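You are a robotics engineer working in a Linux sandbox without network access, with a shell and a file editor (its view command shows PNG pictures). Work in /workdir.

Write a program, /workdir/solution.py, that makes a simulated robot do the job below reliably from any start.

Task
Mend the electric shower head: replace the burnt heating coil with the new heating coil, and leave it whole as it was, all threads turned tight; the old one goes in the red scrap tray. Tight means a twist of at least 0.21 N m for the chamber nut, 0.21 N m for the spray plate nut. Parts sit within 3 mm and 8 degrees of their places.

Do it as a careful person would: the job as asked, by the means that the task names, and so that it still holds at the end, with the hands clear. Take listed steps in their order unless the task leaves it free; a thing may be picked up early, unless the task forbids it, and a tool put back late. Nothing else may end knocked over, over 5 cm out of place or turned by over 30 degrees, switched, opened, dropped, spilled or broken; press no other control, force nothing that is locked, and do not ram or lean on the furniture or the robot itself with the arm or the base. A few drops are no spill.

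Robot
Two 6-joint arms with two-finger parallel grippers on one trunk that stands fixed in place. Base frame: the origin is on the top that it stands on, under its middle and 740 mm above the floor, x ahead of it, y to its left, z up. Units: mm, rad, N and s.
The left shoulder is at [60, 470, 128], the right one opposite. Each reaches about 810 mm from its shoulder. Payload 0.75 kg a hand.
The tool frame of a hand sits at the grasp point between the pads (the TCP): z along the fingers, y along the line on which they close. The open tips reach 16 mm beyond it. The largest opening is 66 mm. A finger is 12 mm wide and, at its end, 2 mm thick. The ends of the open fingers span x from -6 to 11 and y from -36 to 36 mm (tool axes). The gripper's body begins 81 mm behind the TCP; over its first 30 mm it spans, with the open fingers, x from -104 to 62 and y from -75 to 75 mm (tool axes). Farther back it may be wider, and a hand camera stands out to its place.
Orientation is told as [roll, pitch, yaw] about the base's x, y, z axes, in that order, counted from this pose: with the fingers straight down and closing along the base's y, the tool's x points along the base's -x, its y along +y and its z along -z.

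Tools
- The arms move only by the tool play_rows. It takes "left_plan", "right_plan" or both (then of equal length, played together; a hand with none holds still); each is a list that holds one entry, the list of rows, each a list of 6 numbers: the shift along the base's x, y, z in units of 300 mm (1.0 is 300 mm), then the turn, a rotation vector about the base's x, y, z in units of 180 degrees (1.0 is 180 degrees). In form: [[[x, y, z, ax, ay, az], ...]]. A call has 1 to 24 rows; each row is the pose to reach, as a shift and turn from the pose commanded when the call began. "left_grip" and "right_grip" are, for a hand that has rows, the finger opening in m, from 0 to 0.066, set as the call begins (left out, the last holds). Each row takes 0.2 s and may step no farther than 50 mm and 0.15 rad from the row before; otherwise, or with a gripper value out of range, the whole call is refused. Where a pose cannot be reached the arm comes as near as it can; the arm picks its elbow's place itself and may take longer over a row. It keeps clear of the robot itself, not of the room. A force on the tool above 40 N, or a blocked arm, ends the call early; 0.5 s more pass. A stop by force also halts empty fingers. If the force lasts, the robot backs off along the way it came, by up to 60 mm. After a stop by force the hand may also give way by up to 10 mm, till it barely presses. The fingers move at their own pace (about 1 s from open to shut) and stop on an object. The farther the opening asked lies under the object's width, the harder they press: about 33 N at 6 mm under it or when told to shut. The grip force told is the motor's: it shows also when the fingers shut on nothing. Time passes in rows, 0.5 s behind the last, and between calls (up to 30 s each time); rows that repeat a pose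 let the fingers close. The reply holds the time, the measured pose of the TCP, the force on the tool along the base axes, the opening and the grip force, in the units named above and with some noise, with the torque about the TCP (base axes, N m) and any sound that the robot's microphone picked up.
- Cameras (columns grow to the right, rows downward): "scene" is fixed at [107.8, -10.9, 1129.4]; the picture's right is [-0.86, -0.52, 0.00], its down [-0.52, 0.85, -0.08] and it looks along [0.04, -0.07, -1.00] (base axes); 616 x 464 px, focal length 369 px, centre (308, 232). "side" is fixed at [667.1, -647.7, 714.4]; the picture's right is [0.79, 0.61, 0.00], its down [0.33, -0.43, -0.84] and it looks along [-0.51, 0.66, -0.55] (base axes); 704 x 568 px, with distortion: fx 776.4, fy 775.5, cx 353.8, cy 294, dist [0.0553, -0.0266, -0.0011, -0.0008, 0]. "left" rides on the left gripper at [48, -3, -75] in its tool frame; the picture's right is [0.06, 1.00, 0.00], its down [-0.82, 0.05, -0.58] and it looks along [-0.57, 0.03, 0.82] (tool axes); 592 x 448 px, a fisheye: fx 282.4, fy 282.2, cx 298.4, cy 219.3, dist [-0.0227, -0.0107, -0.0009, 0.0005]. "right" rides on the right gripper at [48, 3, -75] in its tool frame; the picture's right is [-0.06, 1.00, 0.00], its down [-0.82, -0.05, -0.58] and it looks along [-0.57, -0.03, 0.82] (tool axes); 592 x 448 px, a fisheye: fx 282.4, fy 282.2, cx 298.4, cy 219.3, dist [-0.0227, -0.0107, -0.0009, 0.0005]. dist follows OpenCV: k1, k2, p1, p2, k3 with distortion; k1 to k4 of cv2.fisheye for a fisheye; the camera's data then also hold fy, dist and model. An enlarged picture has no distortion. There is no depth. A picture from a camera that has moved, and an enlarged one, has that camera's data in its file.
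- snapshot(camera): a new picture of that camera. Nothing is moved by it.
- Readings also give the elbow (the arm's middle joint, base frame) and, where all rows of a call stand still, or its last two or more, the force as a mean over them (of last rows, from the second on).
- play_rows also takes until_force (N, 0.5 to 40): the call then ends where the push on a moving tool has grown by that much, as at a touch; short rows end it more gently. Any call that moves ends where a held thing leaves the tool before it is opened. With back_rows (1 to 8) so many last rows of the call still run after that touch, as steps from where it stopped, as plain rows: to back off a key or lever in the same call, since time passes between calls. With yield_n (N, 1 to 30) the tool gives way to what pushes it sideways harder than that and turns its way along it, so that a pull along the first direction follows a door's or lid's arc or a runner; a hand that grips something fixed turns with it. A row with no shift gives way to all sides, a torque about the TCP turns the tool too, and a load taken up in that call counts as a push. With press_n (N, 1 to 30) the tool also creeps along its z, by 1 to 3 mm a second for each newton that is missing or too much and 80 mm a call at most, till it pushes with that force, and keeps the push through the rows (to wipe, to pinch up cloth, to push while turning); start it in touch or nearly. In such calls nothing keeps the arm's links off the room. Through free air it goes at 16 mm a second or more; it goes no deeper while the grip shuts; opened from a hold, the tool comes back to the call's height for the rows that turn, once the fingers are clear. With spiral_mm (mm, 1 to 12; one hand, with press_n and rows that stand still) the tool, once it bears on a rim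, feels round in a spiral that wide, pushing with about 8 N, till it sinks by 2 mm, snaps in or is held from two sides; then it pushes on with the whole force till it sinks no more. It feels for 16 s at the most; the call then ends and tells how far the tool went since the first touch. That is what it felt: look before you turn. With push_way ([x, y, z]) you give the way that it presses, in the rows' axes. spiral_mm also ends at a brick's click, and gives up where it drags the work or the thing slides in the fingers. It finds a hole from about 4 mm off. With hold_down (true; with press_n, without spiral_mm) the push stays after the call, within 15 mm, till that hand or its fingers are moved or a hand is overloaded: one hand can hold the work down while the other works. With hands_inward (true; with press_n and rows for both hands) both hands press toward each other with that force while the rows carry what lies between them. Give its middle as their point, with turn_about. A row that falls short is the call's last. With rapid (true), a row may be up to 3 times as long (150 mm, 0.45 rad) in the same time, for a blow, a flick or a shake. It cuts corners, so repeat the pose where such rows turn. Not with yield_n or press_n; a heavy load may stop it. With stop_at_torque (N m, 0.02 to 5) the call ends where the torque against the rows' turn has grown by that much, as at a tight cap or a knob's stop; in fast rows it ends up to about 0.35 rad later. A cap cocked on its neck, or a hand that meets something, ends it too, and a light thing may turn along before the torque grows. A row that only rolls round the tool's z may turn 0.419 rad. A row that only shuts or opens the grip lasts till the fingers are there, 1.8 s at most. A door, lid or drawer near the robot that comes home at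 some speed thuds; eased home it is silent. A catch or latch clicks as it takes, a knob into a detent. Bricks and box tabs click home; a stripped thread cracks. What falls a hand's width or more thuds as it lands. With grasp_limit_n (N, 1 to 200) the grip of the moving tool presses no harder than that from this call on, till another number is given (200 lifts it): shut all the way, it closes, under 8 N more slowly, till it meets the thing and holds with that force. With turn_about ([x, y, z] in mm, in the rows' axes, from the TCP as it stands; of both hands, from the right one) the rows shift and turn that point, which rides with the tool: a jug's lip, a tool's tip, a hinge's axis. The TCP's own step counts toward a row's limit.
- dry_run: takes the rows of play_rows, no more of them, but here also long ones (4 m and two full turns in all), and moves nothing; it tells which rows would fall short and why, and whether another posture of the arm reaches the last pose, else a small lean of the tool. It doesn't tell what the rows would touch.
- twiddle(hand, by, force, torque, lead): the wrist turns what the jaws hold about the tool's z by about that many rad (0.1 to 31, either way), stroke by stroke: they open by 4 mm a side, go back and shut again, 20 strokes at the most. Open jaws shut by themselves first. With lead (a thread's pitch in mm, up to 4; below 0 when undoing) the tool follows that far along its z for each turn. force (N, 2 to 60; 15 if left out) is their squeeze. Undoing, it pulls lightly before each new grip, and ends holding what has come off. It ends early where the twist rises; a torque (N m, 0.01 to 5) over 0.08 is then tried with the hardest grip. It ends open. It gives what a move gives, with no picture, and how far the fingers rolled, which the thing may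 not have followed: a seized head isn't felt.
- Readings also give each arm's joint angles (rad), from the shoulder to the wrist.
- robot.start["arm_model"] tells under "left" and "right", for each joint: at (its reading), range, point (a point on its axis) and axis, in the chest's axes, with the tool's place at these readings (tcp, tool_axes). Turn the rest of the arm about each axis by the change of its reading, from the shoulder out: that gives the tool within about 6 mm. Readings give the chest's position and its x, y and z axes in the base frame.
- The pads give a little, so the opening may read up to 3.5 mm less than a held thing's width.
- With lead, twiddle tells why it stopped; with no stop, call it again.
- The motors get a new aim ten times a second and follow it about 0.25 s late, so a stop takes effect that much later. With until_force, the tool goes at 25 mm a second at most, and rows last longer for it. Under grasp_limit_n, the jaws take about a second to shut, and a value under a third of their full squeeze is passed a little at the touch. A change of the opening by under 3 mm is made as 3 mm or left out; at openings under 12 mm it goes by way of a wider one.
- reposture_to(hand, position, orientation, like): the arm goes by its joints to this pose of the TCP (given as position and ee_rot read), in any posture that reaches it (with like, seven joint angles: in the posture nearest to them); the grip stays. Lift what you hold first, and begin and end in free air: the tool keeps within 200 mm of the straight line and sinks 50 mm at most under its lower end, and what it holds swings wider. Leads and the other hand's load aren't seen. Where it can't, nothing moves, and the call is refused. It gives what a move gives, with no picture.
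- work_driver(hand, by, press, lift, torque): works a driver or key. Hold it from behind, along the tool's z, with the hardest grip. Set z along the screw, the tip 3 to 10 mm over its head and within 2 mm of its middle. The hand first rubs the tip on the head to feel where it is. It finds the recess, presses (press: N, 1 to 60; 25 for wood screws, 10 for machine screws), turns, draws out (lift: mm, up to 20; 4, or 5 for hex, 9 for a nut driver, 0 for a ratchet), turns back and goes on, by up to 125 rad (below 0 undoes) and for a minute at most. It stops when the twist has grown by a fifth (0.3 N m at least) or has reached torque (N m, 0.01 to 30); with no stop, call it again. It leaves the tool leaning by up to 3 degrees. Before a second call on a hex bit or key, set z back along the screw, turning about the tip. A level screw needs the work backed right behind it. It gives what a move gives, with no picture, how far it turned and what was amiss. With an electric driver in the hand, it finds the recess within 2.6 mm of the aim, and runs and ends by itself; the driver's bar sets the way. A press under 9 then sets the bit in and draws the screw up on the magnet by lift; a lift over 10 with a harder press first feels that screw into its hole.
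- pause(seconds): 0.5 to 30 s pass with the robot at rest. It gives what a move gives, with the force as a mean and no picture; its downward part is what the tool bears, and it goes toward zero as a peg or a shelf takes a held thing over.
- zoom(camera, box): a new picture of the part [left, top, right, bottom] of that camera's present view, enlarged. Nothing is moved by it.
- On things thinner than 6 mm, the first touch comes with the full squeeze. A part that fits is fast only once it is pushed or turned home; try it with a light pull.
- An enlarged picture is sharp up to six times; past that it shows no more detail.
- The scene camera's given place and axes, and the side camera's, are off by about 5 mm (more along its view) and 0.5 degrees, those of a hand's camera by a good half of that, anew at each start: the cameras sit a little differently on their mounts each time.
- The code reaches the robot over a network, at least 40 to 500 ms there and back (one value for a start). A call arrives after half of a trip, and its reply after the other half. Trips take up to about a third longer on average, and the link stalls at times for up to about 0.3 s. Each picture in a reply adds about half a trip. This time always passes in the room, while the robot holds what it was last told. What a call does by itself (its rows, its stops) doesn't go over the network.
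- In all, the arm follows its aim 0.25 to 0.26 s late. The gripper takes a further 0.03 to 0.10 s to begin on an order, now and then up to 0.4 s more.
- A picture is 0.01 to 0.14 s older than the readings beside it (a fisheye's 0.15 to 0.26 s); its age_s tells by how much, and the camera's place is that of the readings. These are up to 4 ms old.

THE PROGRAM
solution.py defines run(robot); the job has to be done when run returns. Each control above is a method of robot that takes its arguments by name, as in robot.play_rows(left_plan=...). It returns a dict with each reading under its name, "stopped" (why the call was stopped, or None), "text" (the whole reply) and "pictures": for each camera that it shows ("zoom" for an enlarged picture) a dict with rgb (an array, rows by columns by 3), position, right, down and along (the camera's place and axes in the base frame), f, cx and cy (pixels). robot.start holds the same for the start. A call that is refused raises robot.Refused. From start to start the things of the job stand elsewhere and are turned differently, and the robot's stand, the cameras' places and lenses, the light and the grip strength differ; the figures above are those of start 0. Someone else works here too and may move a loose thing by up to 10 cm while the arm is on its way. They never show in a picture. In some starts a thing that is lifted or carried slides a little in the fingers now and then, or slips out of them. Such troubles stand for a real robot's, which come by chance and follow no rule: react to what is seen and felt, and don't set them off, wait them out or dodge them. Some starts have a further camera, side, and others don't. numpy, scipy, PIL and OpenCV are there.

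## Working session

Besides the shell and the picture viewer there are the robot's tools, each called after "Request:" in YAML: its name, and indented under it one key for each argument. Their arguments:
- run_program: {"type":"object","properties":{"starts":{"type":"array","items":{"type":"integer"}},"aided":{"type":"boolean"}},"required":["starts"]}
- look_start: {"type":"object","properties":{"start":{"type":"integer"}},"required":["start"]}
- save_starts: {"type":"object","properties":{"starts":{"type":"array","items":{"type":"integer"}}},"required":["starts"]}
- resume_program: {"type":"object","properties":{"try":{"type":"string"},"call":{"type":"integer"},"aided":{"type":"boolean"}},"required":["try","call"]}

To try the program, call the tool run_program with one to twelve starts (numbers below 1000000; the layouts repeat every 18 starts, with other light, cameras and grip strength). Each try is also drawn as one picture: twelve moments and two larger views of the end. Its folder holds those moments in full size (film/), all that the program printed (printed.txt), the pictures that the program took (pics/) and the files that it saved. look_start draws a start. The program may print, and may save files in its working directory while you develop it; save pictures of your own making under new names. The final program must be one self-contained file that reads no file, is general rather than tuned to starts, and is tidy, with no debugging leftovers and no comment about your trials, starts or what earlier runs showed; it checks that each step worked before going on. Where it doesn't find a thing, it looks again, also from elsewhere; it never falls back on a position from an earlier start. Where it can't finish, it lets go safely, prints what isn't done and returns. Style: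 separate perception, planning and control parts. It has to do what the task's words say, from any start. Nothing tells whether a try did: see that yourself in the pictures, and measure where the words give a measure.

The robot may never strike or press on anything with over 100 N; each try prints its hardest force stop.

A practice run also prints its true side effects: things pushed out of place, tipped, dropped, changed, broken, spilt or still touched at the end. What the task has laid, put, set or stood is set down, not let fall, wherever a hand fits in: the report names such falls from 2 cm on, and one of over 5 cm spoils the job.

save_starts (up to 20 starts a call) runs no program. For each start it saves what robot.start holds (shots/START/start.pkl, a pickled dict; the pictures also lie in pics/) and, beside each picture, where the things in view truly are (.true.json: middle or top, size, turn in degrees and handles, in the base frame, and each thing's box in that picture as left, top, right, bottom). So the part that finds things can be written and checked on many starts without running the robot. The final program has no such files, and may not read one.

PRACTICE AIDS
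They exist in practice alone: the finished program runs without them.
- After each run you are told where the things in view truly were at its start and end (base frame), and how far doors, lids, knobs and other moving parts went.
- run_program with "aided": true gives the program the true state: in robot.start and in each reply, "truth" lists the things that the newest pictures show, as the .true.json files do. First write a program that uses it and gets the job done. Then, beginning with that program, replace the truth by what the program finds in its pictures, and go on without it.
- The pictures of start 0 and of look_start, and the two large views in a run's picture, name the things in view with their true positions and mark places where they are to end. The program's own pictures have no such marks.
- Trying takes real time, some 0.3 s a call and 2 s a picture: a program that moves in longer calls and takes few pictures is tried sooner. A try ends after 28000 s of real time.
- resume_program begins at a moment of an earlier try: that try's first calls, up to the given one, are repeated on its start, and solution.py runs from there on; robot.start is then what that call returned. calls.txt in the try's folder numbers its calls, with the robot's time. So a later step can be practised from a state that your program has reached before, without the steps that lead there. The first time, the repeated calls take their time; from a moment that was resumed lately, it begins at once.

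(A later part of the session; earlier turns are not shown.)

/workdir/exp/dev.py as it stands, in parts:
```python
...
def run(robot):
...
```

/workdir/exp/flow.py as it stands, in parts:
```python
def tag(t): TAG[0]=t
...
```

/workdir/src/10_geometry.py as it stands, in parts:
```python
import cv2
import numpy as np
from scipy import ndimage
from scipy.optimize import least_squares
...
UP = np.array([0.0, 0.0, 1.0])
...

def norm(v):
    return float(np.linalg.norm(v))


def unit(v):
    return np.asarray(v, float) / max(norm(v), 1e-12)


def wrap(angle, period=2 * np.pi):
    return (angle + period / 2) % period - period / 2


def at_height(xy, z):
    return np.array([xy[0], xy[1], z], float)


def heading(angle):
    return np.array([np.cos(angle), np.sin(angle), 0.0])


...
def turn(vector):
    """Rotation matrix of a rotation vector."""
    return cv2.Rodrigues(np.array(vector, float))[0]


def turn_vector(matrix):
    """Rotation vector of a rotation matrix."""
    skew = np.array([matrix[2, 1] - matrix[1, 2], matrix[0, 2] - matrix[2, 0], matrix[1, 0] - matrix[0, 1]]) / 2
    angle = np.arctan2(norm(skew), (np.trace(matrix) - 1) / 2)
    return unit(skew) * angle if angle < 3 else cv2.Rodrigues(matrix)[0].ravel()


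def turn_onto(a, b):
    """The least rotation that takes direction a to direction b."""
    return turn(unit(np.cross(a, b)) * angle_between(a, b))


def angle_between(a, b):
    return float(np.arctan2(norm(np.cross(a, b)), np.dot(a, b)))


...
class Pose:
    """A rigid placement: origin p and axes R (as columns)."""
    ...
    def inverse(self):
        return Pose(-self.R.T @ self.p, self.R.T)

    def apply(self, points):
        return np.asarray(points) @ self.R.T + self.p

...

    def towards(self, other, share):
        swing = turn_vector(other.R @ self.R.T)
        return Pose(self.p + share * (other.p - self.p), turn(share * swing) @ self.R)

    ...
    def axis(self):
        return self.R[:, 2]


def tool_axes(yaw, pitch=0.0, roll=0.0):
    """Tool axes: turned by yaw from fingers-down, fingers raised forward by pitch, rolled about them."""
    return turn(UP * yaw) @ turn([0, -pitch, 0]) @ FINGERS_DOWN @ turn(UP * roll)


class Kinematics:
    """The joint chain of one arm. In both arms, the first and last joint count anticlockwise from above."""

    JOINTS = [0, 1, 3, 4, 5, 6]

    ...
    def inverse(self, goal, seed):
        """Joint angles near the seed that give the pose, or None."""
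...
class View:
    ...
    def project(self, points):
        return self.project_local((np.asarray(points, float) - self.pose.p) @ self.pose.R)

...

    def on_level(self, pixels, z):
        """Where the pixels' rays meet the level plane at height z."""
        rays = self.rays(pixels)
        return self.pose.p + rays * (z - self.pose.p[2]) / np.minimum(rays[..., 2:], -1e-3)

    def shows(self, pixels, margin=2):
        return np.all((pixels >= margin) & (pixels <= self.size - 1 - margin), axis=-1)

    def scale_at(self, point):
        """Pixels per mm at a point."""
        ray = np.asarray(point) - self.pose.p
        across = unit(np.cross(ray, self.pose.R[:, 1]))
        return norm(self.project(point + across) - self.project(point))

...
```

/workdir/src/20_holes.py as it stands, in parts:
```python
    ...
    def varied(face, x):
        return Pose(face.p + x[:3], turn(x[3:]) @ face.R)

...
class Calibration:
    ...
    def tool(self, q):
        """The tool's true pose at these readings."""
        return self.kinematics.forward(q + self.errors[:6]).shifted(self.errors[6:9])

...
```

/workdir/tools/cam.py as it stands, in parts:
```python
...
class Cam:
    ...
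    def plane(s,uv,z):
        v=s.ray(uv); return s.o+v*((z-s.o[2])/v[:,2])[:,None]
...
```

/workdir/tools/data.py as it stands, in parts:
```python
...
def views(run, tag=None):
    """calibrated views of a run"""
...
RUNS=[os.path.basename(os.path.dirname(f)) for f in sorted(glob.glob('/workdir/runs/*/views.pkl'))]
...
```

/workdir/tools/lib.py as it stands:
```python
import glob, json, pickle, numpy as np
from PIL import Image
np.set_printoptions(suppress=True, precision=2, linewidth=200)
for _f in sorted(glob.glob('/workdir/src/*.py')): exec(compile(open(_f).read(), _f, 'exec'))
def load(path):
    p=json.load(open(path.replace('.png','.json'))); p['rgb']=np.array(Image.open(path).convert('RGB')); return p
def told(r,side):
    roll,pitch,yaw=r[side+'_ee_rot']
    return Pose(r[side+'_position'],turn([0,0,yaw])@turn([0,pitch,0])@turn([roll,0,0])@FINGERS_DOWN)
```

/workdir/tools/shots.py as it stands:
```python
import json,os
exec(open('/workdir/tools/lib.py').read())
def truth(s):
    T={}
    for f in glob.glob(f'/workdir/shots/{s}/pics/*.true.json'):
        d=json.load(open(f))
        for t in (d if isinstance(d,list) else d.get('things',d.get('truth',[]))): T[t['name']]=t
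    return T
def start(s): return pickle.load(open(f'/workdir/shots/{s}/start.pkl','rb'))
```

View /workdir/v/a.png

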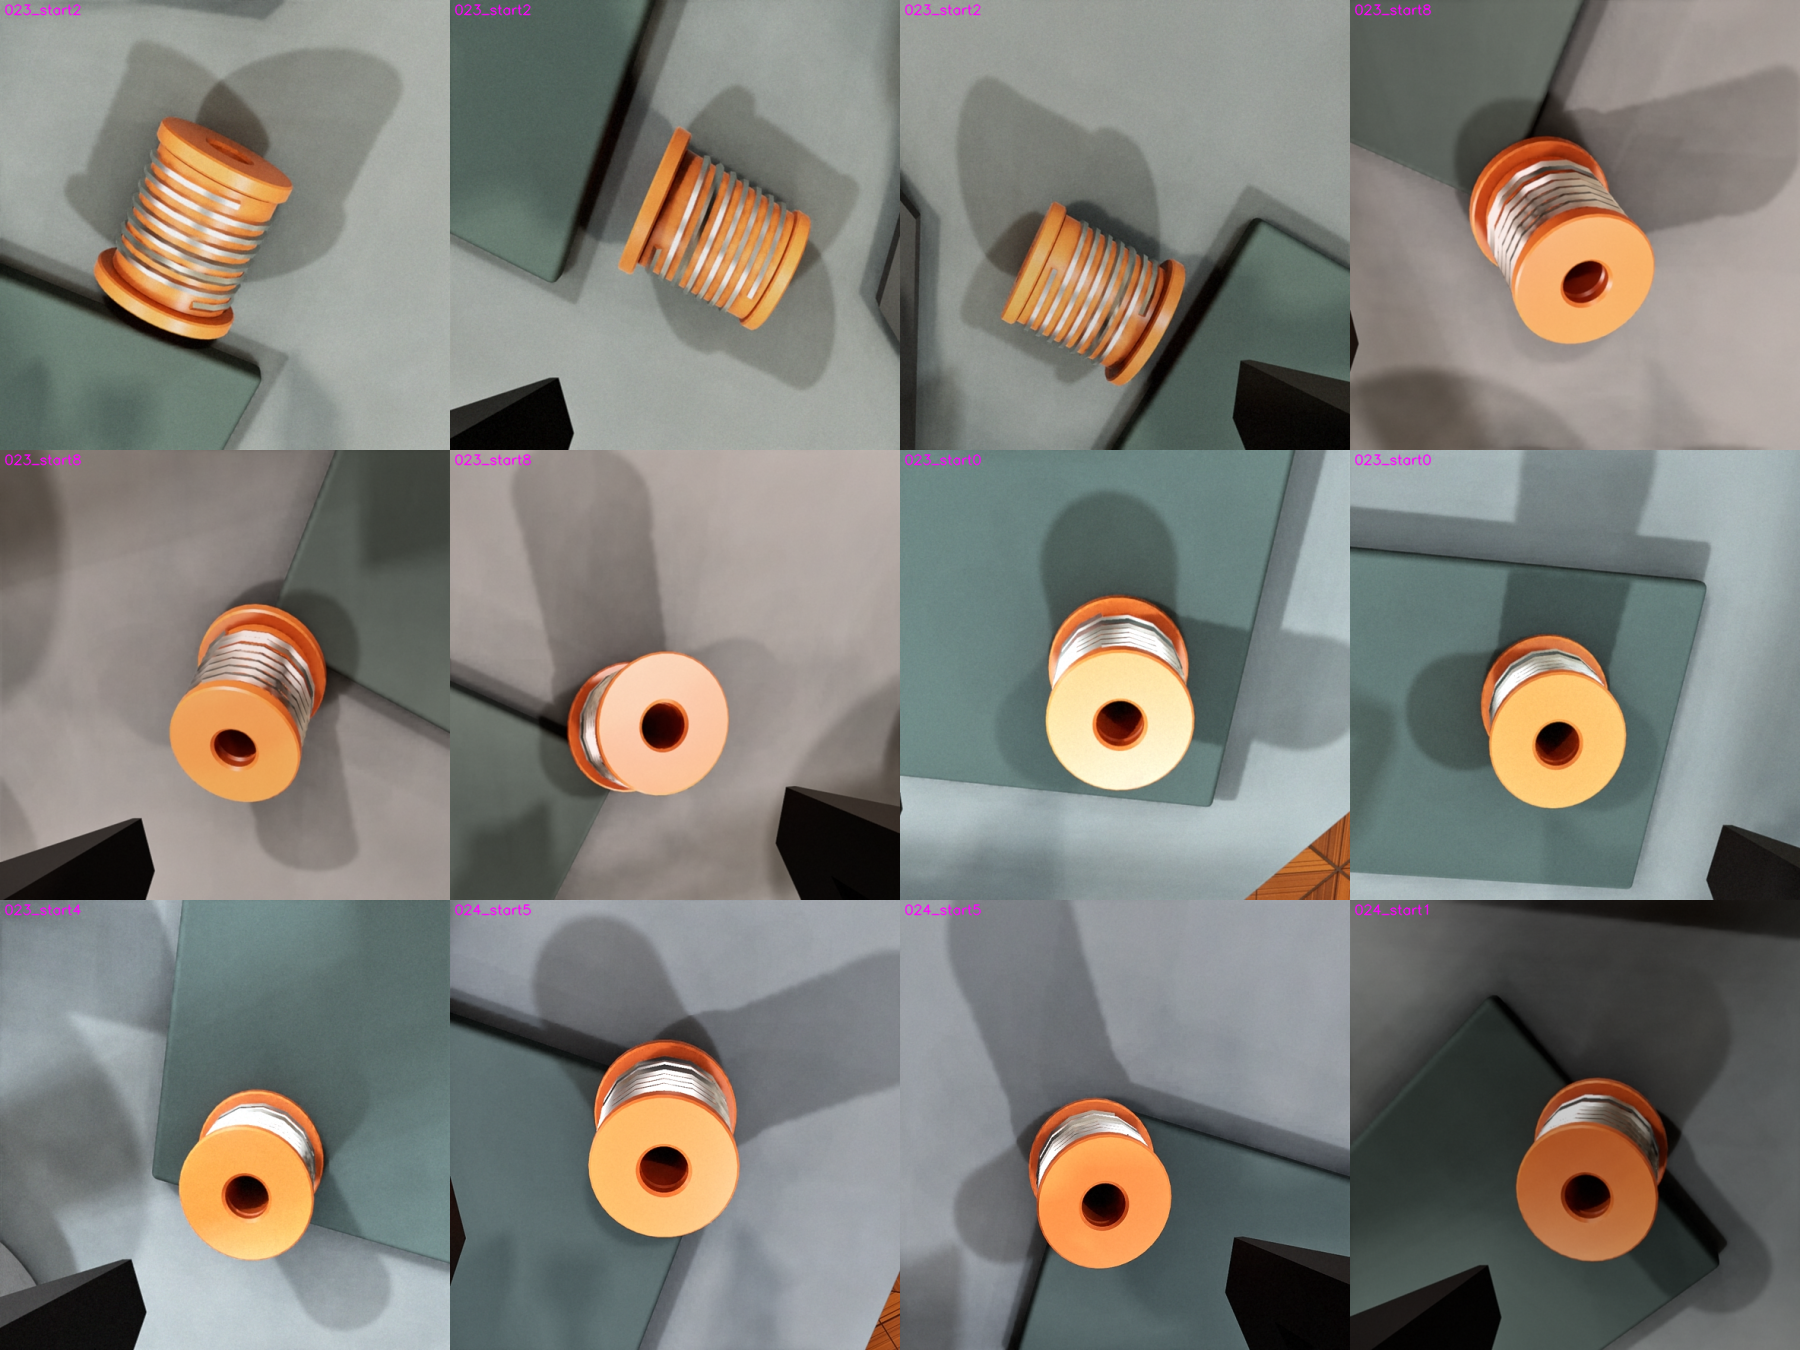

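Request:
save_starts:
  starts: [18,19,20,21,22,23,24,25,26,27,28,29,30,31,32,33,34,35]

```text
shots/18: start.pkl, pics/000_scene.true.json, pics/000_right.true.json, pics/000_left.true.json, pics/000_side.true.json
shots/19: start.pkl, pics/000_scene.true.json, pics/000_right.true.json, pics/000_left.true.json, pics/000_side.true.json
shots/20: start.pkl, pics/000_scene.true.json, pics/000_right.true.json, pics/000_left.true.json, pics/000_side.true.json
shots/21: start.pkl, pics/000_scene.true.json, pics/000_right.true.json, pics/000_left.true.json, pics/000_side.true.json
shots/22: start.pkl, pics/000_scene.true.json, pics/000_right.true.json, pics/000_left.true.json, pics/000_side.true.json
shots/23: start.pkl, pics/000_scene.true.json, pics/000_right.true.json, pics/000_left.true.json, pics/000_side.true.json
shots/24: start.pkl, pics/000_scene.true.json, pics/000_right.true.json, pics/000_left.true.json, pics/000_side.true.json
shots/25: start.pkl, pics/000_scene.true.json, pics/000_right.true.json, pics/000_left.true.json, pics/000_side.true.json
shots/26: start.pkl, pics/000_scene.true.json, pics/000_right.true.json, pics/000_left.true.json, pics/000_side.true.json
shots/27: start.pkl, pics/000_scene.true.json, pics/000_right.true.json, pics/000_left.true.json, pics/000_side.true.json
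shots/28: start.pkl, pics/000_scene.true.json, pics/000_right.true.json, pics/000_left.true.json, pics/000_side.true.json
shots/29: start.pkl, pics/000_scene.true.json, pics/000_right.true.json, pics/000_left.true.json, pics/000_side.true.json
shots/30: start.pkl, pics/000_scene.true.json, pics/000_right.true.json, pics/000_left.true.json, pics/000_side.true.json
shots/31: start.pkl, pics/000_scene.true.json, pics/000_right.true.json, pics/000_left.true.json, pics/000_side.true.json
shots/32: start.pkl, pics/000_scene.true.json, pics/000_right.true.json, pics/000_left.true.json, pics/000_side.true.json
shots/33: start.pkl, pics/000_scene.true.json, pics/000_right.true.json, pics/000_left.true.json, pics/000_side.true.json
shots/34: start.pkl, pics/000_scene.true.json, pics/000_right.true.json, pics/000_left.true.json, pics/000_side.true.json
shots/35: start.pkl, pics/000_scene.true.json, pics/000_right.true.json, pics/000_left.true.json, pics/000_side.true.json
```

```bash
cd /workdir; python3 -c "
exec(open('tools/shots.py').read())
for s in range(18):
    out=[]
    for k in (s,s+18):
        T=truth(k); b=T['shower head body']; a=np.radians(b['yaw']+90); c=np.array(b['centre'])-23*heading(a); n=T.get('new heating coil',{}); t=T.get('red scrap tray',{})
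        bd=[v for kk,v in T.items() if 'board' in kk]
        out.append('%s %4.0f coil %s %s tray %s %s'%(c[:2].round().astype(int).tolist(),np.degrees(wrap(a)),[int(x) for x in n.get('centre',[])],n.get('tilt'),[int(x) for x in t.get('centre',[])[:2]],t.get('yaw')))
    print(s,' | '.join(out))
sheet=None
"; python3 -c "
exec(open('tools/data.py').read())
sheet([load(f'shots/{s}/pics/000_scene.png')['rgb'] for s in range(18,36)],'v/a.png',5,380,[str(s) for s in range(18,36)])"
```

```text
0 [228, 52]  178 coil [232, 243, 29] 0 tray [21, 266] 100.0 | [228, 52]  178 coil [232, 243, 29] 0 tray [21, 266] 100.0
1 [101, 134]   -7 coil [88, -242, 29] 0 tray [215, -243] -104.0 | [101, 134]   -7 coil [88, -242, 29] 0 tray [215, -243] -104.0
2 [135, 7]   15 coil [30, -317, 17] 93 tray [234, -273] -101.0 | [135, 7]   15 coil [30, -317, 17] 93 tray [234, -273] -101.0
3 [44, 150]  -13 coil [74, -270, 29] 0 tray [235, -245] -95.0 | [44, 150]  -13 coil [74, -270, 29] 0 tray [235, -245] -95.0
4 [146, 102]   34 coil [59, -136, 29] 0 tray [222, -216] -87.0 | [146, 102]   34 coil [59, -136, 29] 0 tray [222, -216] -87.0
5 [137, -22]   -1 coil [11, -281, 29] 0 tray [202, -253] -85.0 | [137, -22]   -1 coil [11, -281, 29] 0 tray [202, -253] -85.0
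6 [159, -16]  -36 coil [12, -241, 25] 21 tray [257, -274] -104.0 | [159, -16]  -36 coil [12, -241, 25] 21 tray [257, -274] -104.0
7 [225, 76] -160 coil [232, 254, 29] 0 tray [35, 303] 90.0 | [225, 76] -160 coil [232, 254, 29] 0 tray [35, 303] 90.0
8 [157, 97]   27 coil [17, -149, 25] 19 tray [251, -237] -81.0 | [157, 97]   27 coil [17, -149, 25] 19 tray [251, -237] -81.0
9 [169, 2]   32 coil [82, -212, 29] 0 tray [226, -216] -118.0 | [169, 2]   32 coil [82, -212, 29] 0 tray [226, -216] -118.0
10 [155, 30]   26 coil [41, -314, 29] 0 tray [215, -277] -86.0 | [155, 30]   26 coil [41, -314, 29] 0 tray [215, -277] -86.0
11 [138, 92]   20 coil [14, -250, 25] 19 tray [234, -221] -64.0 | [138, 92]   20 coil [14, -250, 25] 19 tray [234, -221] -64.0
12 [174, 32]  -34 coil [20, -262, 29] 0 tray [266, -220] -74.0 | [174, 32]  -34 coil [20, -262, 29] 0 tray [266, -220] -74.0
13 [208, 23] -142 coil [208, 249, 29] 0 tray [9, 274] 83.0 | [208, 23] -142 coil [208, 249, 29] 0 tray [9, 274] 83.0
14 [51, 146]   -9 coil [84, -239, 25] 23 tray [232, -218] -85.0 | [51, 146]   -9 coil [84, -239, 25] 23 tray [232, -218] -85.0
15 [145, 48]  -31 coil [12, -178, 29] 0 tray [218, -235] -93.0 | [145, 48]  -31 coil [12, -178, 29] 0 tray [218, -235] -93.0
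16 [145, 16]   46 coil [26, -224, 29] 0 tray [228, -221] -95.0 | [145, 16]   47 coil [26, -224, 29] 0 tray [228, -221] -95.0
17 [223, 10] -158 coil [165, 170, 17] 93 tray [25, 286] 81.0 | [223, 10] -158 coil [165, 170, 17] 93 tray [25, 286] 81.0
```

View /workdir/v/a.png

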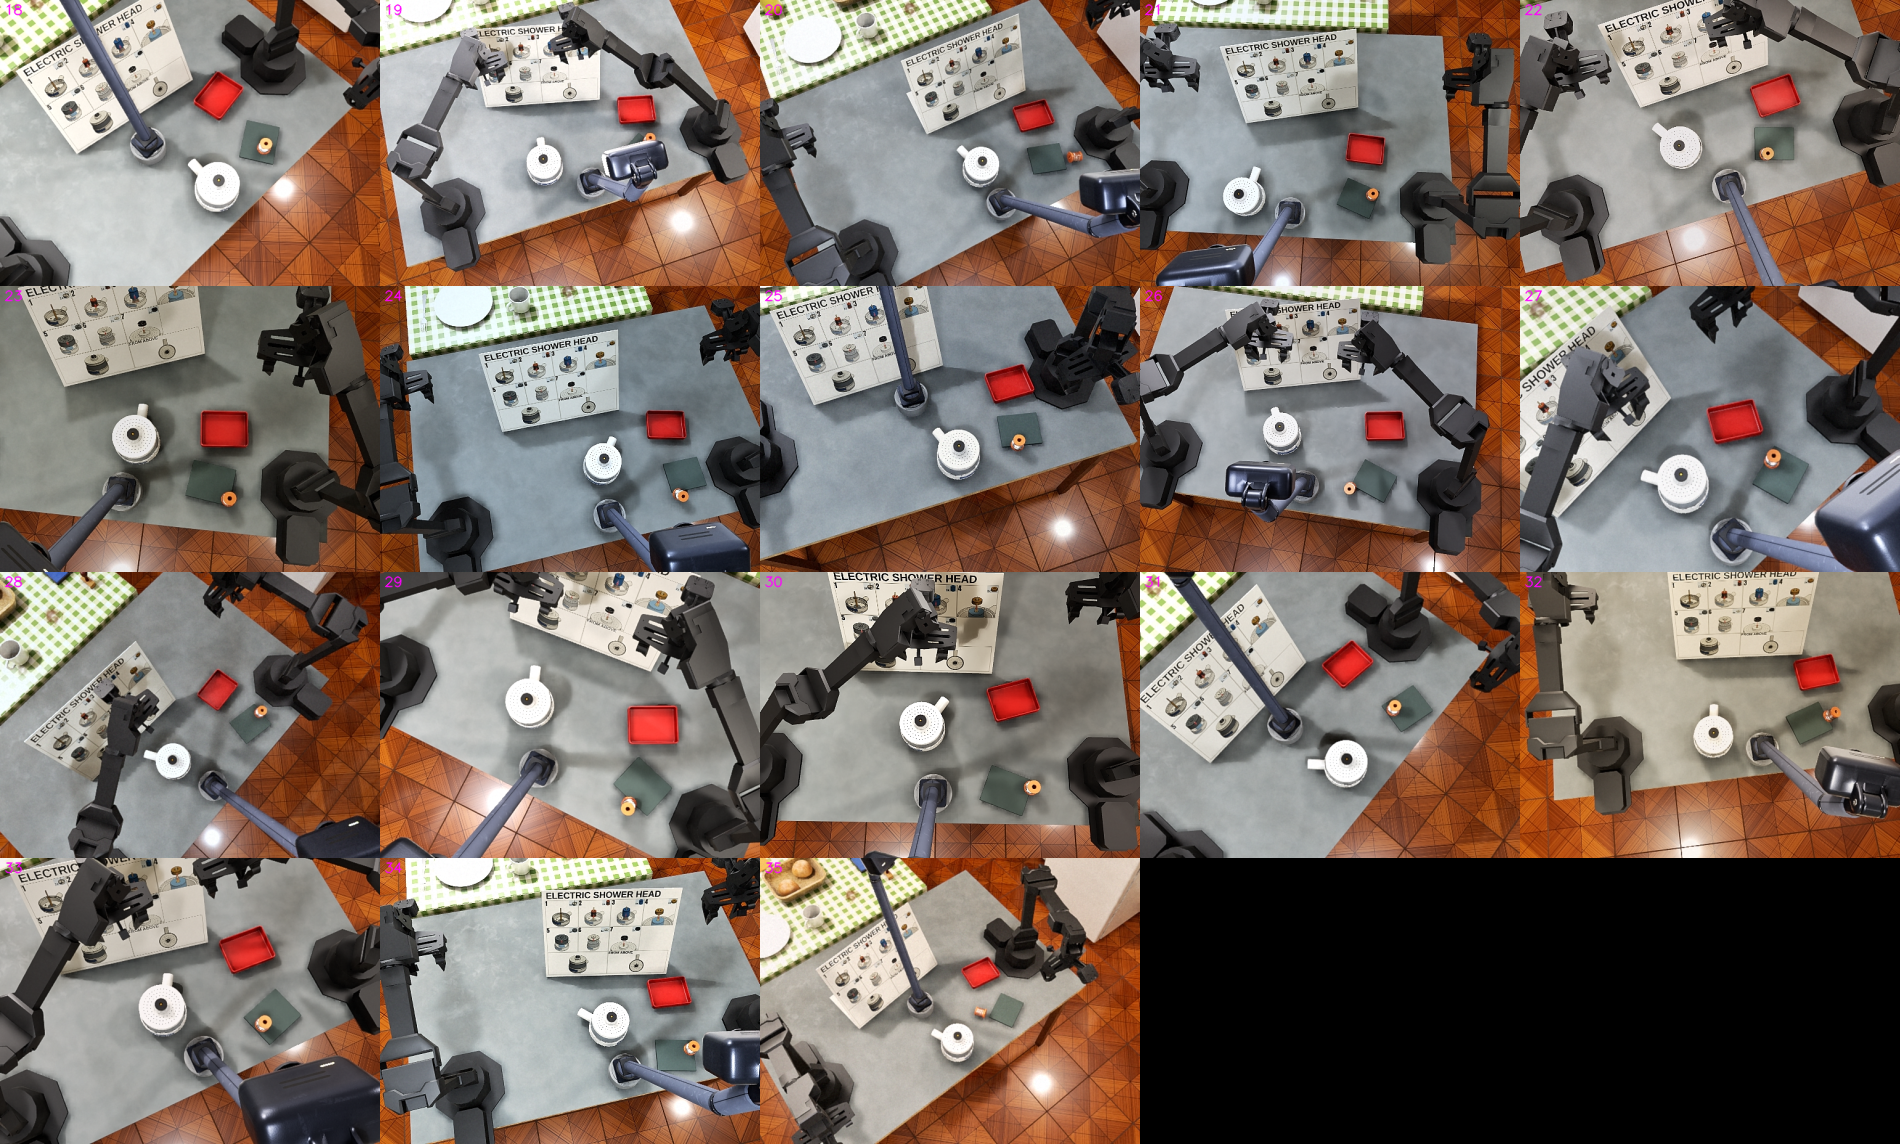

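```bash
cd /workdir; mkdir -p old; cp -r src old/src_024; cp -r exp old/exp_024; rm src/20_holes.py
python3 - <<'EOF'
s=open('src/10_geometry.py').read()
s=s.replace('''import cv2
import numpy as np
''','''from dataclasses import dataclass

import cv2
import numpy as np
''')
s=s.replace('''    def towards(self, other, share):''','''    def varied(self, change):
        """Shifted by the first three numbers, and turned in place by the rotation vector that follows."""
        return Pose(self.p + change[:3], turn([*change[3:], 0][:3]) @ self.R)

    def towards(self, other, share):''')
s=s.replace('''        return self.R[:, 2]


def tool_axes''','''        return self.R[:, 2]

    @property
    def tilt(self):
        return angle_between(self.axis, UP)


def circle(radius, z=0.0, count=48):
    return np.array([at_height(radius * heading(2 * np.pi * k / count), z) for k in range(count)])


def tool_axes''')
s=s.replace('''    def on_level(self, pixels, z):
        """Where the pixels' rays meet the level plane at height z."""
        rays = self.rays(pixels)
        return self.pose.p + rays * (z - self.pose.p[2]) / np.minimum(rays[..., 2:], -1e-3)
''','''    def on_plane(self, rays, plane, z=0.0):
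        """Where rays meet the level z of a pose, in that pose's axes."""
        origin, rays = plane.inverse().apply(self.pose.p), rays @ plane.R
        return origin + rays * (z - origin[2]) / np.minimum(rays[..., 2:], -1e-3)

    def sample(self, image, points):
        """An image of this view at a table of points; zero outside the picture."""
        pixels = self.project(points).astype(np.float32)
        return cv2.remap(image, pixels[..., 0], pixels[..., 1], cv2.INTER_LINEAR)
''')
s=s.replace('''def norm(v):
    return float(np.linalg.norm(v))
''','''def norm(v):
    return float(np.linalg.norm(v))


def radii(points):
    return np.hypot(points[..., 0], points[..., 1])
''')
open('src/10_geometry.py','w').write(s)
EOF
cat > src/15_parts.py <<'EOF'


# =============================================================================
# The shower head. A part's pose is that of the middle of its top face, with z up.
# =============================================================================

@dataclass(frozen=True)
class Holes:
    """Rings of holes in a face that lies some way under a part's top."""
    rings: tuple
    counts: tuple
    width: float
    under_top: float

    @property
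    def points(self):
        return np.vstack([circle(radius, -self.under_top, count) for radius, count in zip(self.rings, self.counts)])


@dataclass(frozen=True)
class Part:
    name: str
    radius: float  # at its widest
    height: float
    top: float  # height of its top in the whole head
    width: float = 0.0  # between the fingers
    hold: float = 0.0  # the TCP's height over its top
    squeeze: float = 20.0
    mouth: float = 0.0  # how far under its top the stud enters
    edges: tuple = ()  # radius and height of each circle that is seen from above
    colour: str = ""
    holes: Holes = None


BODY = Part("body", 60, 52, 52, edges=((59.6, 0),))
OLD_COIL = Part("burnt coil", 19, 40, 65, 32, 7, 20, 40, ((16.7, 0),), "brown")
NEW_COIL = Part("new coil", 19, 40, 65, 32, 7, 20, 40, ((16.7, 0), (5.4, -0.7)), "orange")
CHAMBER = Part("chamber", 25, 50, 72, 48, 2, 20, 3, ((24.1, 0), (5.5, -1)), "blue")
CHAMBER_NUT = Part("chamber nut", 16, 11.5, 83.5, 30, 7, 25, 11.5, ((15.4, 0), (5.3, -0.7)), "brass")
BOWL = Part("spreader bowl", 55, 55, 101, 27, 6.5, 25, 14, holes=Holes((35.0,), (12,), 9, 14))
PLATE = Part("spray plate", 55, 26, 116, 38, 7.5, 25, 14, holes=Holes((27.05, 35.33, 43.65), (20, 28, 36), 2.2, 11))
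PLATE_NUT = Part("spray plate nut", 15, 14, 130, 28, 5, 25, 14, ((14.4, 0), (3.4, -0.7)), "black")
COVERS = (PLATE_NUT, PLATE, BOWL, CHAMBER_NUT, CHAMBER)  # in the order that they come off

COIL_FLANGES = np.vstack([circle(radius, z, 32) for radius, z in ((16.7, -0.3), (16.7, -4), (19, -36), (19, -39.7))])
STUD_TIP, STUD_STEP = 128.0, 83.0
PIPE_HEIGHT, PIPE_RADIUS, PIPE_END = 30.0, 13.0, 106.0
TRAY_HEIGHT, TRAY_FLOOR = 25.0, 4.0
EOF
cat > src/20_perception.py <<'EOF'


# =============================================================================
# Perception
# =============================================================================

# Hue range (degrees), least saturation, and range of brightness
COLOURS = {"red": (-20, 9, 0.45, 40, 255), "orange": (10, 62, 0.22, 70, 255), "brass": (20, 65, 0.3, 25, 255),
           "blue": (180, 240, 0.2, 30, 255), "brown": (-15, 45, 0.12, 8, 190), "black": (0, 360, 0.0, 0, 125)}
FIT_UNITS = np.array([1, 1, 1, 0.01, 0.01, 0.01])


def colour_mask(view, colour):
    first, last, saturation, dark, bright = COLOURS[colour]
    hsv = cv2.cvtColor(cv2.GaussianBlur(view.rgb, (3, 3), 0).astype(np.float32) / 255, cv2.COLOR_RGB2HSV)
    return (((hsv[..., 0] - first) % 360 <= last - first) & (hsv[..., 1] >= saturation)
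            & (hsv[..., 2] * 255 >= dark) & (hsv[..., 2] * 255 <= bright + 0.5)).astype(np.float32)


def log_image(view, blur):
    """The picture with equal steps for equal contrasts, blurred by so many pixels."""
    return np.log(cv2.GaussianBlur(view.rgb.astype(np.float32), (0, 0), max(blur, 0.5)) + 15)


def square(half, step):
    """A level table of points round the origin."""
    steps = np.arange(-int(half / step), int(half / step) + 1) * step
    return np.stack([*np.meshgrid(steps, steps), np.zeros((len(steps),) * 2)], -1)


def mean_over(image, patch):
    """The mean of an image over a patch that is laid on each of its cells."""
    return cv2.filter2D(image, -1, (patch / patch.sum()).astype(np.float32), borderType=cv2.BORDER_CONSTANT)


def circle_votes(view, points, step, radius):
    """For each of a table of points, how much of a circle about it runs along edges: up to 1."""
    flat = view.sample(log_image(view, 0.6 * step * view.scale_at(points.mean((0, 1)))), points)
    dy, dx = np.gradient(flat, axis=(0, 1))
    edge = ((dx + 1j * dy) ** 2).sum(-1) / ((dx ** 2 + dy ** 2).sum(-1) + 0.004)
    around = square(radius + 2 * step, step)
    ring = np.maximum(1.2 - np.abs(radii(around) - radius) / step, 0)
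    kernel = ring / ring.sum() * np.exp(-2j * np.arctan2(around[..., 1], around[..., 0]))
    return signal.fftconvolve(edge, kernel, "same").real


# --- parts with holes

def find_dark_dots(view, width):
    """Centres of dark dots, about so many pixels wide, on a light ground."""
    grey = cv2.cvtColor(view.rgb, cv2.COLOR_RGB2GRAY)
    size = int(max(7, 2 * width)) | 1
    ground = cv2.morphologyEx(grey, cv2.MORPH_CLOSE, np.ones((size, size), np.uint8))
    depth = 1 - grey / np.maximum(ground, 1.0)
    least = 0.14 if width < 5 else 0.45
    count, labels, stats, _ = cv2.connectedComponentsWithStats(((depth > least) & (ground > 45)).astype(np.uint8))
    kept = [i for i in range(1, count) if max(stats[i, 2:4]) < size and stats[i, 4] > 0.15 * width ** 2]
    if not kept:
        return np.empty((0, 2))
    weights = np.clip(depth - least + 0.1, 0, 0.5 if width < 5 else 0.2)
    return np.array(ndimage.center_of_mass(weights, ndimage.grey_dilation(labels, 3), kept))[:, ::-1]


def match_holes(view, holes, guess, reach):
    """A pattern of holes near a guessed pose: its part's pose, and the holes matched (points, pixels); or None."""
    model, rings, level = holes.points, np.array(holes.rings), -holes.under_top
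    enough = max(5, len(model) // 3)
    dots = find_dark_dots(view, holes.width * view.scale_at(guess.apply([0, 0, level])))
    dots = dots[radii(view.on_plane(view.rays(dots), guess, level)) < reach + 1.2 * rings[-1]]
    if len(dots) < enough:
        return None
    rays = view.rays(dots)

    def flat(pose):
        return view.on_plane(rays, pose, level)

    def ring_error(points, scale=1.0):
        return radii(points) / scale - rings[np.abs(radii(points)[..., None] / scale - rings).argmin(-1)]

    centres = square(reach, 1.5).reshape(-1, 3)
    offsets = flat(guess)[None] - centres[:, None]
    score, scale = max((((1 / (1 + ring_error(offsets, scale) ** 2)).sum(1), scale)
                        for scale in np.arange(0.88, 1.13, 0.03)), key=lambda vote: vote[0].max())
    centre = guess.apply(centres[score.argmax()] + level * UP)
    pose = Pose(view.pose.p + (centre - view.pose.p) / scale - level * guess.axis, guess.R)
    for softness in (1.0, 0.3):
        pose = pose.varied(least_squares(lambda x: np.r_[ring_error(flat(pose.varied(x))), 3 * x[3:]], np.zeros(6),
                                         loss="cauchy", f_scale=softness, x_scale=FIT_UNITS, max_nfev=25).x)
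    tree, points = cKDTree(model), flat(pose)
    spin = min(np.radians(np.arange(-45, 45, 0.5)),
               key=lambda angle: np.minimum(tree.query(points @ turn(UP * angle))[0], 3).sum())
    pose = Pose(pose.p, pose.R @ turn(UP * spin))
    for tolerance in (1.2 + 0.15 * holes.width, 0.7):
        miss, index = tree.query(flat(pose))
        good = miss < tolerance
        if good.sum() < enough:
            return None
        points, pixels = model[index[good]], dots[good]
        pose = pose.varied(least_squares(lambda x: (view.project(pose.varied(x).apply(points)) - pixels).ravel(),
                                         np.zeros(6), loss="soft_l1", f_scale=0.3, x_scale=FIT_UNITS, max_nfev=25).x)
    return pose, points, pixels


# --- parts with round edges

def edge_points(view, image, pose, radius, z, window):
    """The rays to the strongest edges within a window on each side of a circle."""
    outward = circle(1, 0, int(np.clip(5 * radius, 24, 120)))
    offsets = np.linspace(-window, window, 25)
    points = pose.apply(outward[:, None] * (radius + offsets)[:, None] + UP * z)
    slope = np.linalg.norm(np.gradient(view.sample(image, points), offsets, axis=1), axis=2)
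    peaks = (slope[:, 1:-1] >= slope[:, 2:]) & (slope[:, 1:-1] > slope[:, :-2])
    strength = peaks * slope[:, 1:-1]
    best = (strength * np.exp(-(offsets[1:-1] / window) ** 2)).argmax(1)
    rows = np.arange(len(best))
    found = (strength[rows, best] > 0.1) & view.shows(view.project(points[:, 12]), 4)
    return view.rays(view.project(points[rows, best + 1][found])), len(best)


def fit_edges(view, edges, guess, spread):
    """Lay circles on a picture's edges; gives the pose and the share of the first circle that was found."""
    image, change = log_image(view, 0.2 * view.scale_at(guess.p)), np.zeros(5)
    for window in (2.0, 1.2, 0.7):
        found = [edge_points(view, image, guess.varied(change), radius, z, window) for radius, z in edges]

        def misses(x):
            return [radii(view.on_plane(rays, guess.varied(x), z)) - radius
                    for (rays, _), (radius, z) in zip(found, edges)]

        def cost(x):
            miss = np.concatenate(misses(x)) / (0.25 * window)
            return np.r_[np.sign(miss) * np.sqrt(np.log1p(miss ** 2)), x / spread]

        change = least_squares(cost, change, x_scale=FIT_UNITS[:5], max_nfev=15).x
    return guess.varied(change), float((np.abs(misses(change)[0]) < 0.3 + 0.004 * edges[0][0]).sum() / found[0][1])


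def match_edges(view, part, guess, reach, rise, tilt):
    """A part's round top near a guessed pose, or None."""
    radius = part.edges[0][0]
    step = max(0.035 * radius, 0.7 / view.scale_at(guess.p))
    grid, face = square(reach + radius + 4 * step, step), radii(square(radius, step))
    paint = colour_mask(view, part.colour) if part.colour else np.ones(view.size[::-1], np.float32)
    candidates = []
    for lift in np.linspace(-rise, rise, 2 * int(rise / 4) + 1) * (rise >= 4):
        points = guess.apply(grid + UP * lift)
        votes = circle_votes(view, points, step, radius) * (radii(grid) <= reach)
        votes *= mean_over(view.sample(paint, points), (face > 0.5 * radius) & (face < 0.9 * radius))
        candidates.append((votes.max(), Pose(points.reshape(-1, 3)[votes.argmax()], guess.R)))
    votes, pose = max(candidates, key=lambda candidate: candidate[0])
    if votes < 0.15:
        return None
    pose, share = fit_edges(view, part.edges, pose, np.array([3, 3, 3, tilt, tilt]))
    view.share, view.votes = share, votes
    return pose if share > 0.45 else None


def find_part(view, part, guess, reach, rise=0.0, tilt=0.005):
    """A part's pose, sought so far beside and above or below a guess, and about so much tilted from it; or None."""
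    if not view.shows(view.project(guess.p), -reach * view.scale_at(guess.p)):
        return None
    if part.holes is None:
        return match_edges(view, part, guess, reach, rise, tilt)
    found = match_holes(view, part.holes, guess, reach)
    return found and found[0]
EOF
sed -i 's/from scipy import ndimage/from scipy import ndimage, signal/' src/10_geometry.py
cat > tools/t_parts.py <<'EOF'
exec(open('/workdir/tools/data.py').read())
import sys,time
NAMES={'spray plate nut':PLATE_NUT,'spray plate':PLATE,'spreader bowl':BOWL,'chamber nut':CHAMBER_NUT,'heating chamber':CHAMBER,'burnt heating coil':OLD_COIL,'new heating coil':NEW_COIL}
def cases():
    for r in RUNS:
        for v in views(r,['nut','on head','table','in hand','coil','bare','lifted']):
            kind=[k for k in ['nut','on head','table','in hand','coil','bare','lifted'] if v.tag.startswith(k)][0]
            name=v.tag[len(kind)+1:]
            if kind=='coil' or name=='old': name='burnt heating coil'
            if kind=='bare': name='shower head body'
            t=v.truth.get(name)
            if t is None: continue
            part=NAMES.get(name,BODY); c=np.array(t['centre'],float)
            c=at_height(c-23*heading(np.radians(t['yaw']+90)),BODY.top) if part is BODY else c+UP*part.height/2
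            yield v,{'nut':'on head','coil':'on head','lifted':'in hand'}.get(kind,kind),part,c,t
def draw(v,part,pose,col=(0,255,0)):
    im=v.rgb.copy()
    if pose is not None:
        P=part.holes.points if part.holes else np.vstack([circle(r,z,60) for r,z in part.edges])
        for p in v.project(pose.apply(P)): cv2.circle(im,tuple((p*16).round().astype(int)),20,col,-1,cv2.LINE_AA,4)
    return im
if __name__=='__main__':
    rng=np.random.default_rng(0); res={}; bad=[]
    for v,kind,part,c,t in cases():
        if len(sys.argv)>1 and part.name!=sys.argv[1]: continue
        if t['tilt']>2: continue
        g=Pose(c+np.r_[rng.uniform(-4,4,2),0]); t0=time.time(); v.share=v.votes=0
        pose=find_part(v,part,g,12,4 if kind=='in hand' else 0,0.03 if kind=='in hand' else 0.005)
        if pose is None: bad.append((v,part,None)); print('MISS',v.run,v.n,v.tag,v.share,v.votes); continue
        res.setdefault((part.name,kind,v.zoom),[]).append([*(pose.p-c),np.degrees(pose.tilt),v.share,v.votes,time.time()-t0])
    for k,a in sorted(res.items()):
        a=np.array(a); print(k,len(a),'mean',a.mean(0),'sd',a.std(0)[:4],'min',a.min(0)[4:6])
    if bad: sheet([draw(*b) for b in bad[:20]],'v/a.png',5,360,[b[0].run[4:]+b[0].tag for b in bad[:20]])
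EOF
python3 tools/t_parts.py
```

```text
MISS 023_start4 222 table spreader bowl 0 0
('body', 'bare', True) 6 mean [ 0.57 -0.29  1.66  0.19  0.98  0.89  0.02] sd [0.24 0.44 0.26 0.04] min [0.9  0.83]
('burnt coil', 'in hand', False) 2 mean [ 0.38  0.06 -0.69  2.39  0.8   0.59  0.03] sd [0.35 1.22 0.12 0.1 ] min [0.69 0.56]
('burnt coil', 'on head', True) 8 mean [-0.27 -0.64  1.05  0.27  0.94  0.62  0.02] sd [0.59 1.94 0.96 0.06] min [0.88 0.39]
('chamber', 'in hand', False) 4 mean [-0.18 -0.38 -1.1   1.6   0.94  0.61  0.04] sd [0.81 0.35 0.46 1.23] min [0.92 0.55]
('chamber', 'in hand', True) 6 mean [-0.23  0.23 -1.01  0.77  0.96  0.78  0.05] sd [0.83 0.44 0.22 0.36] min [0.95 0.71]
('chamber', 'on head', True) 6 mean [-0.09  0.03  0.74  0.27  0.97  0.8   0.03] sd [0.86 0.82 0.14 0.12] min [0.94 0.73]
('chamber', 'table', True) 6 mean [-0.48  0.5   0.14  0.12  0.96  0.91  0.03] sd [1.08 0.35 0.22 0.08] min [0.92 0.87]
('chamber nut', 'in hand', False) 4 mean [-0.51  0.28  0.05  1.62  0.93  0.71  0.04] sd [0.59 0.45 0.41 0.58] min [0.88 0.68]
('chamber nut', 'in hand', True) 6 mean [-0.27 -0.1  -0.28  1.73  0.91  0.77  0.05] sd [0.75 1.02 0.77 0.87] min [0.66 0.51]
('chamber nut', 'on head', True) 6 mean [-0.66  0.22  2.16  0.06  0.96  0.86  0.03] sd [0.7  0.85 0.39 0.02] min [0.92 0.82]
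('chamber nut', 'table', True) 6 mean [-0.98 -0.27  0.8   0.13  0.94  0.9   0.03] sd [0.65 1.57 1.4  0.05] min [0.9  0.89]
('new coil', 'in hand', True) 3 mean [ 0.3   0.09 -0.85  1.96  0.9   0.65  0.05] sd [3.2  1.18 0.27 0.38] min [0.84 0.53]
('new coil', 'on head', True) 3 mean [ 0.49 -0.6   1.4   0.17  0.93  0.81  0.03] sd [0.46 0.98 0.5  0.03] min [0.88 0.78]
('new coil', 'table', True) 3 mean [ 0.31 -0.18  1.28  0.22  0.93  0.92  0.03] sd [3.48 1.15 1.17 0.06] min [0.82 0.88]
('spray plate', 'in hand', False) 8 mean [ 0.04 -0.18 -0.29  0.56  0.    0.    0.03] sd [0.47 0.36 0.21 0.21] min [0. 0.]
('spray plate', 'in hand', True) 10 mean [-0.21 -0.23 -0.1   0.36  0.    0.    0.03] sd [1.17 0.65 0.38 0.17] min [0. 0.]
('spray plate', 'on head', True) 10 mean [ 0.25 -0.09  0.02  0.17  0.    0.    0.04] sd [0.78 0.41 0.28 0.08] min [0. 0.]
('spray plate', 'table', True) 11 mean [-0.99  0.12  0.11  0.13  0.    0.    0.03] sd [1.36 0.68 0.36 0.06] min [0. 0.]
('spray plate nut', 'in hand', False) 8 mean [-0.15  0.27 -0.37  1.12  0.95  0.73  0.04] sd [0.72 0.93 0.44 0.83] min [0.92 0.44]
('spray plate nut', 'in hand', True) 10 mean [-0.6   0.18 -0.25  1.47  0.95  0.67  0.05] sd [1.19 0.92 0.7  0.66] min [0.89 0.55]
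('spray plate nut', 'on head', True) 10 mean [-0.23  0.95  1.32  0.07  0.99  0.91  0.03] sd [0.65 1.18 0.51 0.03] min [0.97 0.85]
('spray plate nut', 'table', True) 11 mean [-2.13  0.14  1.54  0.19  0.95  0.75  0.03] sd [1.99 1.1  1.46 0.05] min [0.88 0.41]
('spreader bowl', 'in hand', False) 8 mean [ 0.51 -0.99 -1.57  0.6   0.    0.    0.02] sd [0.5  1.46 0.37 0.27] min [0. 0.]
('spreader bowl', 'in hand', True) 11 mean [ 0.39 -0.78 -1.53  0.51  0.    0.    0.03] sd [0.89 1.02 0.88 0.61] min [0. 0.]
('spreader bowl', 'on head', True) 10 mean [ 0.43 -0.6  -3.39  0.36  0.    0.    0.03] sd [0.67 1.41 0.44 0.39] min [0. 0.]
('spreader bowl', 'table', True) 10 mean [-0.18 -0.62 -3.55  0.47  0.    0.    0.03] sd [1.63 1.   0.42 0.38] min [0. 0.]
```

```bash
cd /workdir; cat > tools/t_reg.py <<'EOF'
import sys; sys.argv=sys.argv[:1]
exec(open('/workdir/tools/t_parts.py').read().split("if __name__")[0])
res={}; ims=[]; lab=[]
for v,kind,part,c,t in cases():
    if t['tilt']>2 or not v.zoom: continue
    pose=find_part(v,part,Pose(c),12,4 if kind=='in hand' else 0,0.03 if kind=='in hand' else 0.005)
    if pose is None: continue
    z={'on head':part.top,'bare':part.top,'table':part.height+9*(part is NEW_COIL)}.get(kind,c[2])
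    res.setdefault(part.name,[]).append([v.pose.p[2]-z+(part.holes.under_top if part.holes else 0),pose.p[2]-z])
    if kind=='in hand': print(v.run,part.name,v.tool.inverse().apply(pose.p),np.degrees(turn_vector(turn_onto(-v.tool.axis,pose.axis))@v.tool.R)[:2],t['tilt']) if v.run in('024_start3','024_start0') else 0
for k,a in res.items():
    a=np.array(a); b=np.polyfit(a[:,0],a[:,1],1); print(k,'slope %.4f icpt %.2f'%tuple(b),'sd %.2f'%np.std(a[:,1]-np.polyval(b,a[:,0])),a[:,0].min().round(),a[:,0].max().round())
V=[v for r in ['024_start0','024_start3','024_start1'] for v in views(r,['on head spray plate','on head spreader','nut chamber','on head heating','coil','bare']) if v.zoom and 'pre' not in v.tag and 'plate nut' not in v.tag]
for v in V[:32]:
    t=v.truth['shower head body']; c=at_height(np.array(t['centre'])-23*heading(np.radians(t['yaw']+90)),128)
    ims.append(v.sample(v.rgb,c+square(8,0.08))); lab.append(v.tag)
sheet(ims,'v/a.png',8,200,lab)
EOF
python3 tools/t_reg.py
```

```text
024_start0 spray plate nut [0.47 0.41 5.79] [-0.44 -2.16] 0
024_start0 spray plate [-0.5   0.31  8.  ] [-0.08 -0.26] 0
024_start0 spreader bowl [-1.05  0.32  7.29] [ 0.15 -0.91] 0
024_start0 chamber nut [ 1.67  0.37 10.51] [0.73 0.72] 0
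024_start0 chamber [1.18 0.31 3.09] [-0.33 -0.54] 0
024_start0 new coil [ 2.54 -0.34  7.52] [-0.02 -2.1 ] 0
024_start0 chamber [1.15 0.33 3.86] [ 0.14 -1.56] 0
024_start0 chamber nut [ 7.57 -0.3  31.62] [-1.28  2.05] 0
024_start0 spreader bowl [1.43 0.23 7.58] [-0.41 -0.97] 0
024_start0 spray plate [-0.81  0.39  7.15] [ 0.02 -0.8 ] 0
024_start0 spray plate nut [3.75 0.15 3.74] [-1.72  1.63] 0
024_start3 spray plate nut [ 0.7 -0.6  5.3] [-0.72 -0.32] 0
024_start3 spray plate [-0.46 -0.53  8.62] [ 0.17 -0.2 ] 0
024_start3 spreader bowl [-1.6  -0.46  7.  ] [-0.4  -0.97] 0
024_start3 chamber nut [ 0.28 -0.36  8.57] [ 1.24 -1.71] 0
024_start3 chamber [ 0.27 -0.47  2.96] [ 0.01 -1.47] 0
024_start3 new coil [ 1.38 -0.18  6.69] [ 0.7  -2.51] 1
024_start3 chamber [-0.42 -0.49  2.03] [ 0.02 -1.47] 0
024_start3 chamber nut [ 0.86 -0.37  9.35] [ 0.96 -0.55] 1
024_start3 spreader bowl [ 0.62 -0.39  7.87] [-0.14 -0.4 ] 0
024_start3 spray plate [-0.4  -0.51  8.27] [ 0.31 -0.86] 0
024_start3 spray plate nut [ 1.46 -0.55  5.14] [-0.68 -0.58] 0
spray plate nut slope 0.0356 icpt -2.93 sd 1.04 75.0 133.0
spray plate slope -0.0103 icpt 2.03 sd 4.12 90.0 148.0
spreader bowl slope -0.0069 icpt -0.80 sd 4.27 90.0 186.0
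chamber nut slope -0.1357 icpt 14.25 sd 15.71 84.0 164.0
chamber slope 0.0815 icpt -8.22 sd 8.13 75.0 175.0
burnt coil slope 0.0191 icpt -1.49 sd 0.51 86.0 177.0
body slope -0.0504 icpt 10.71 sd 0.20 173.0 183.0
new coil slope 0.1571 icpt -15.01 sd 11.30 76.0 176.0
```

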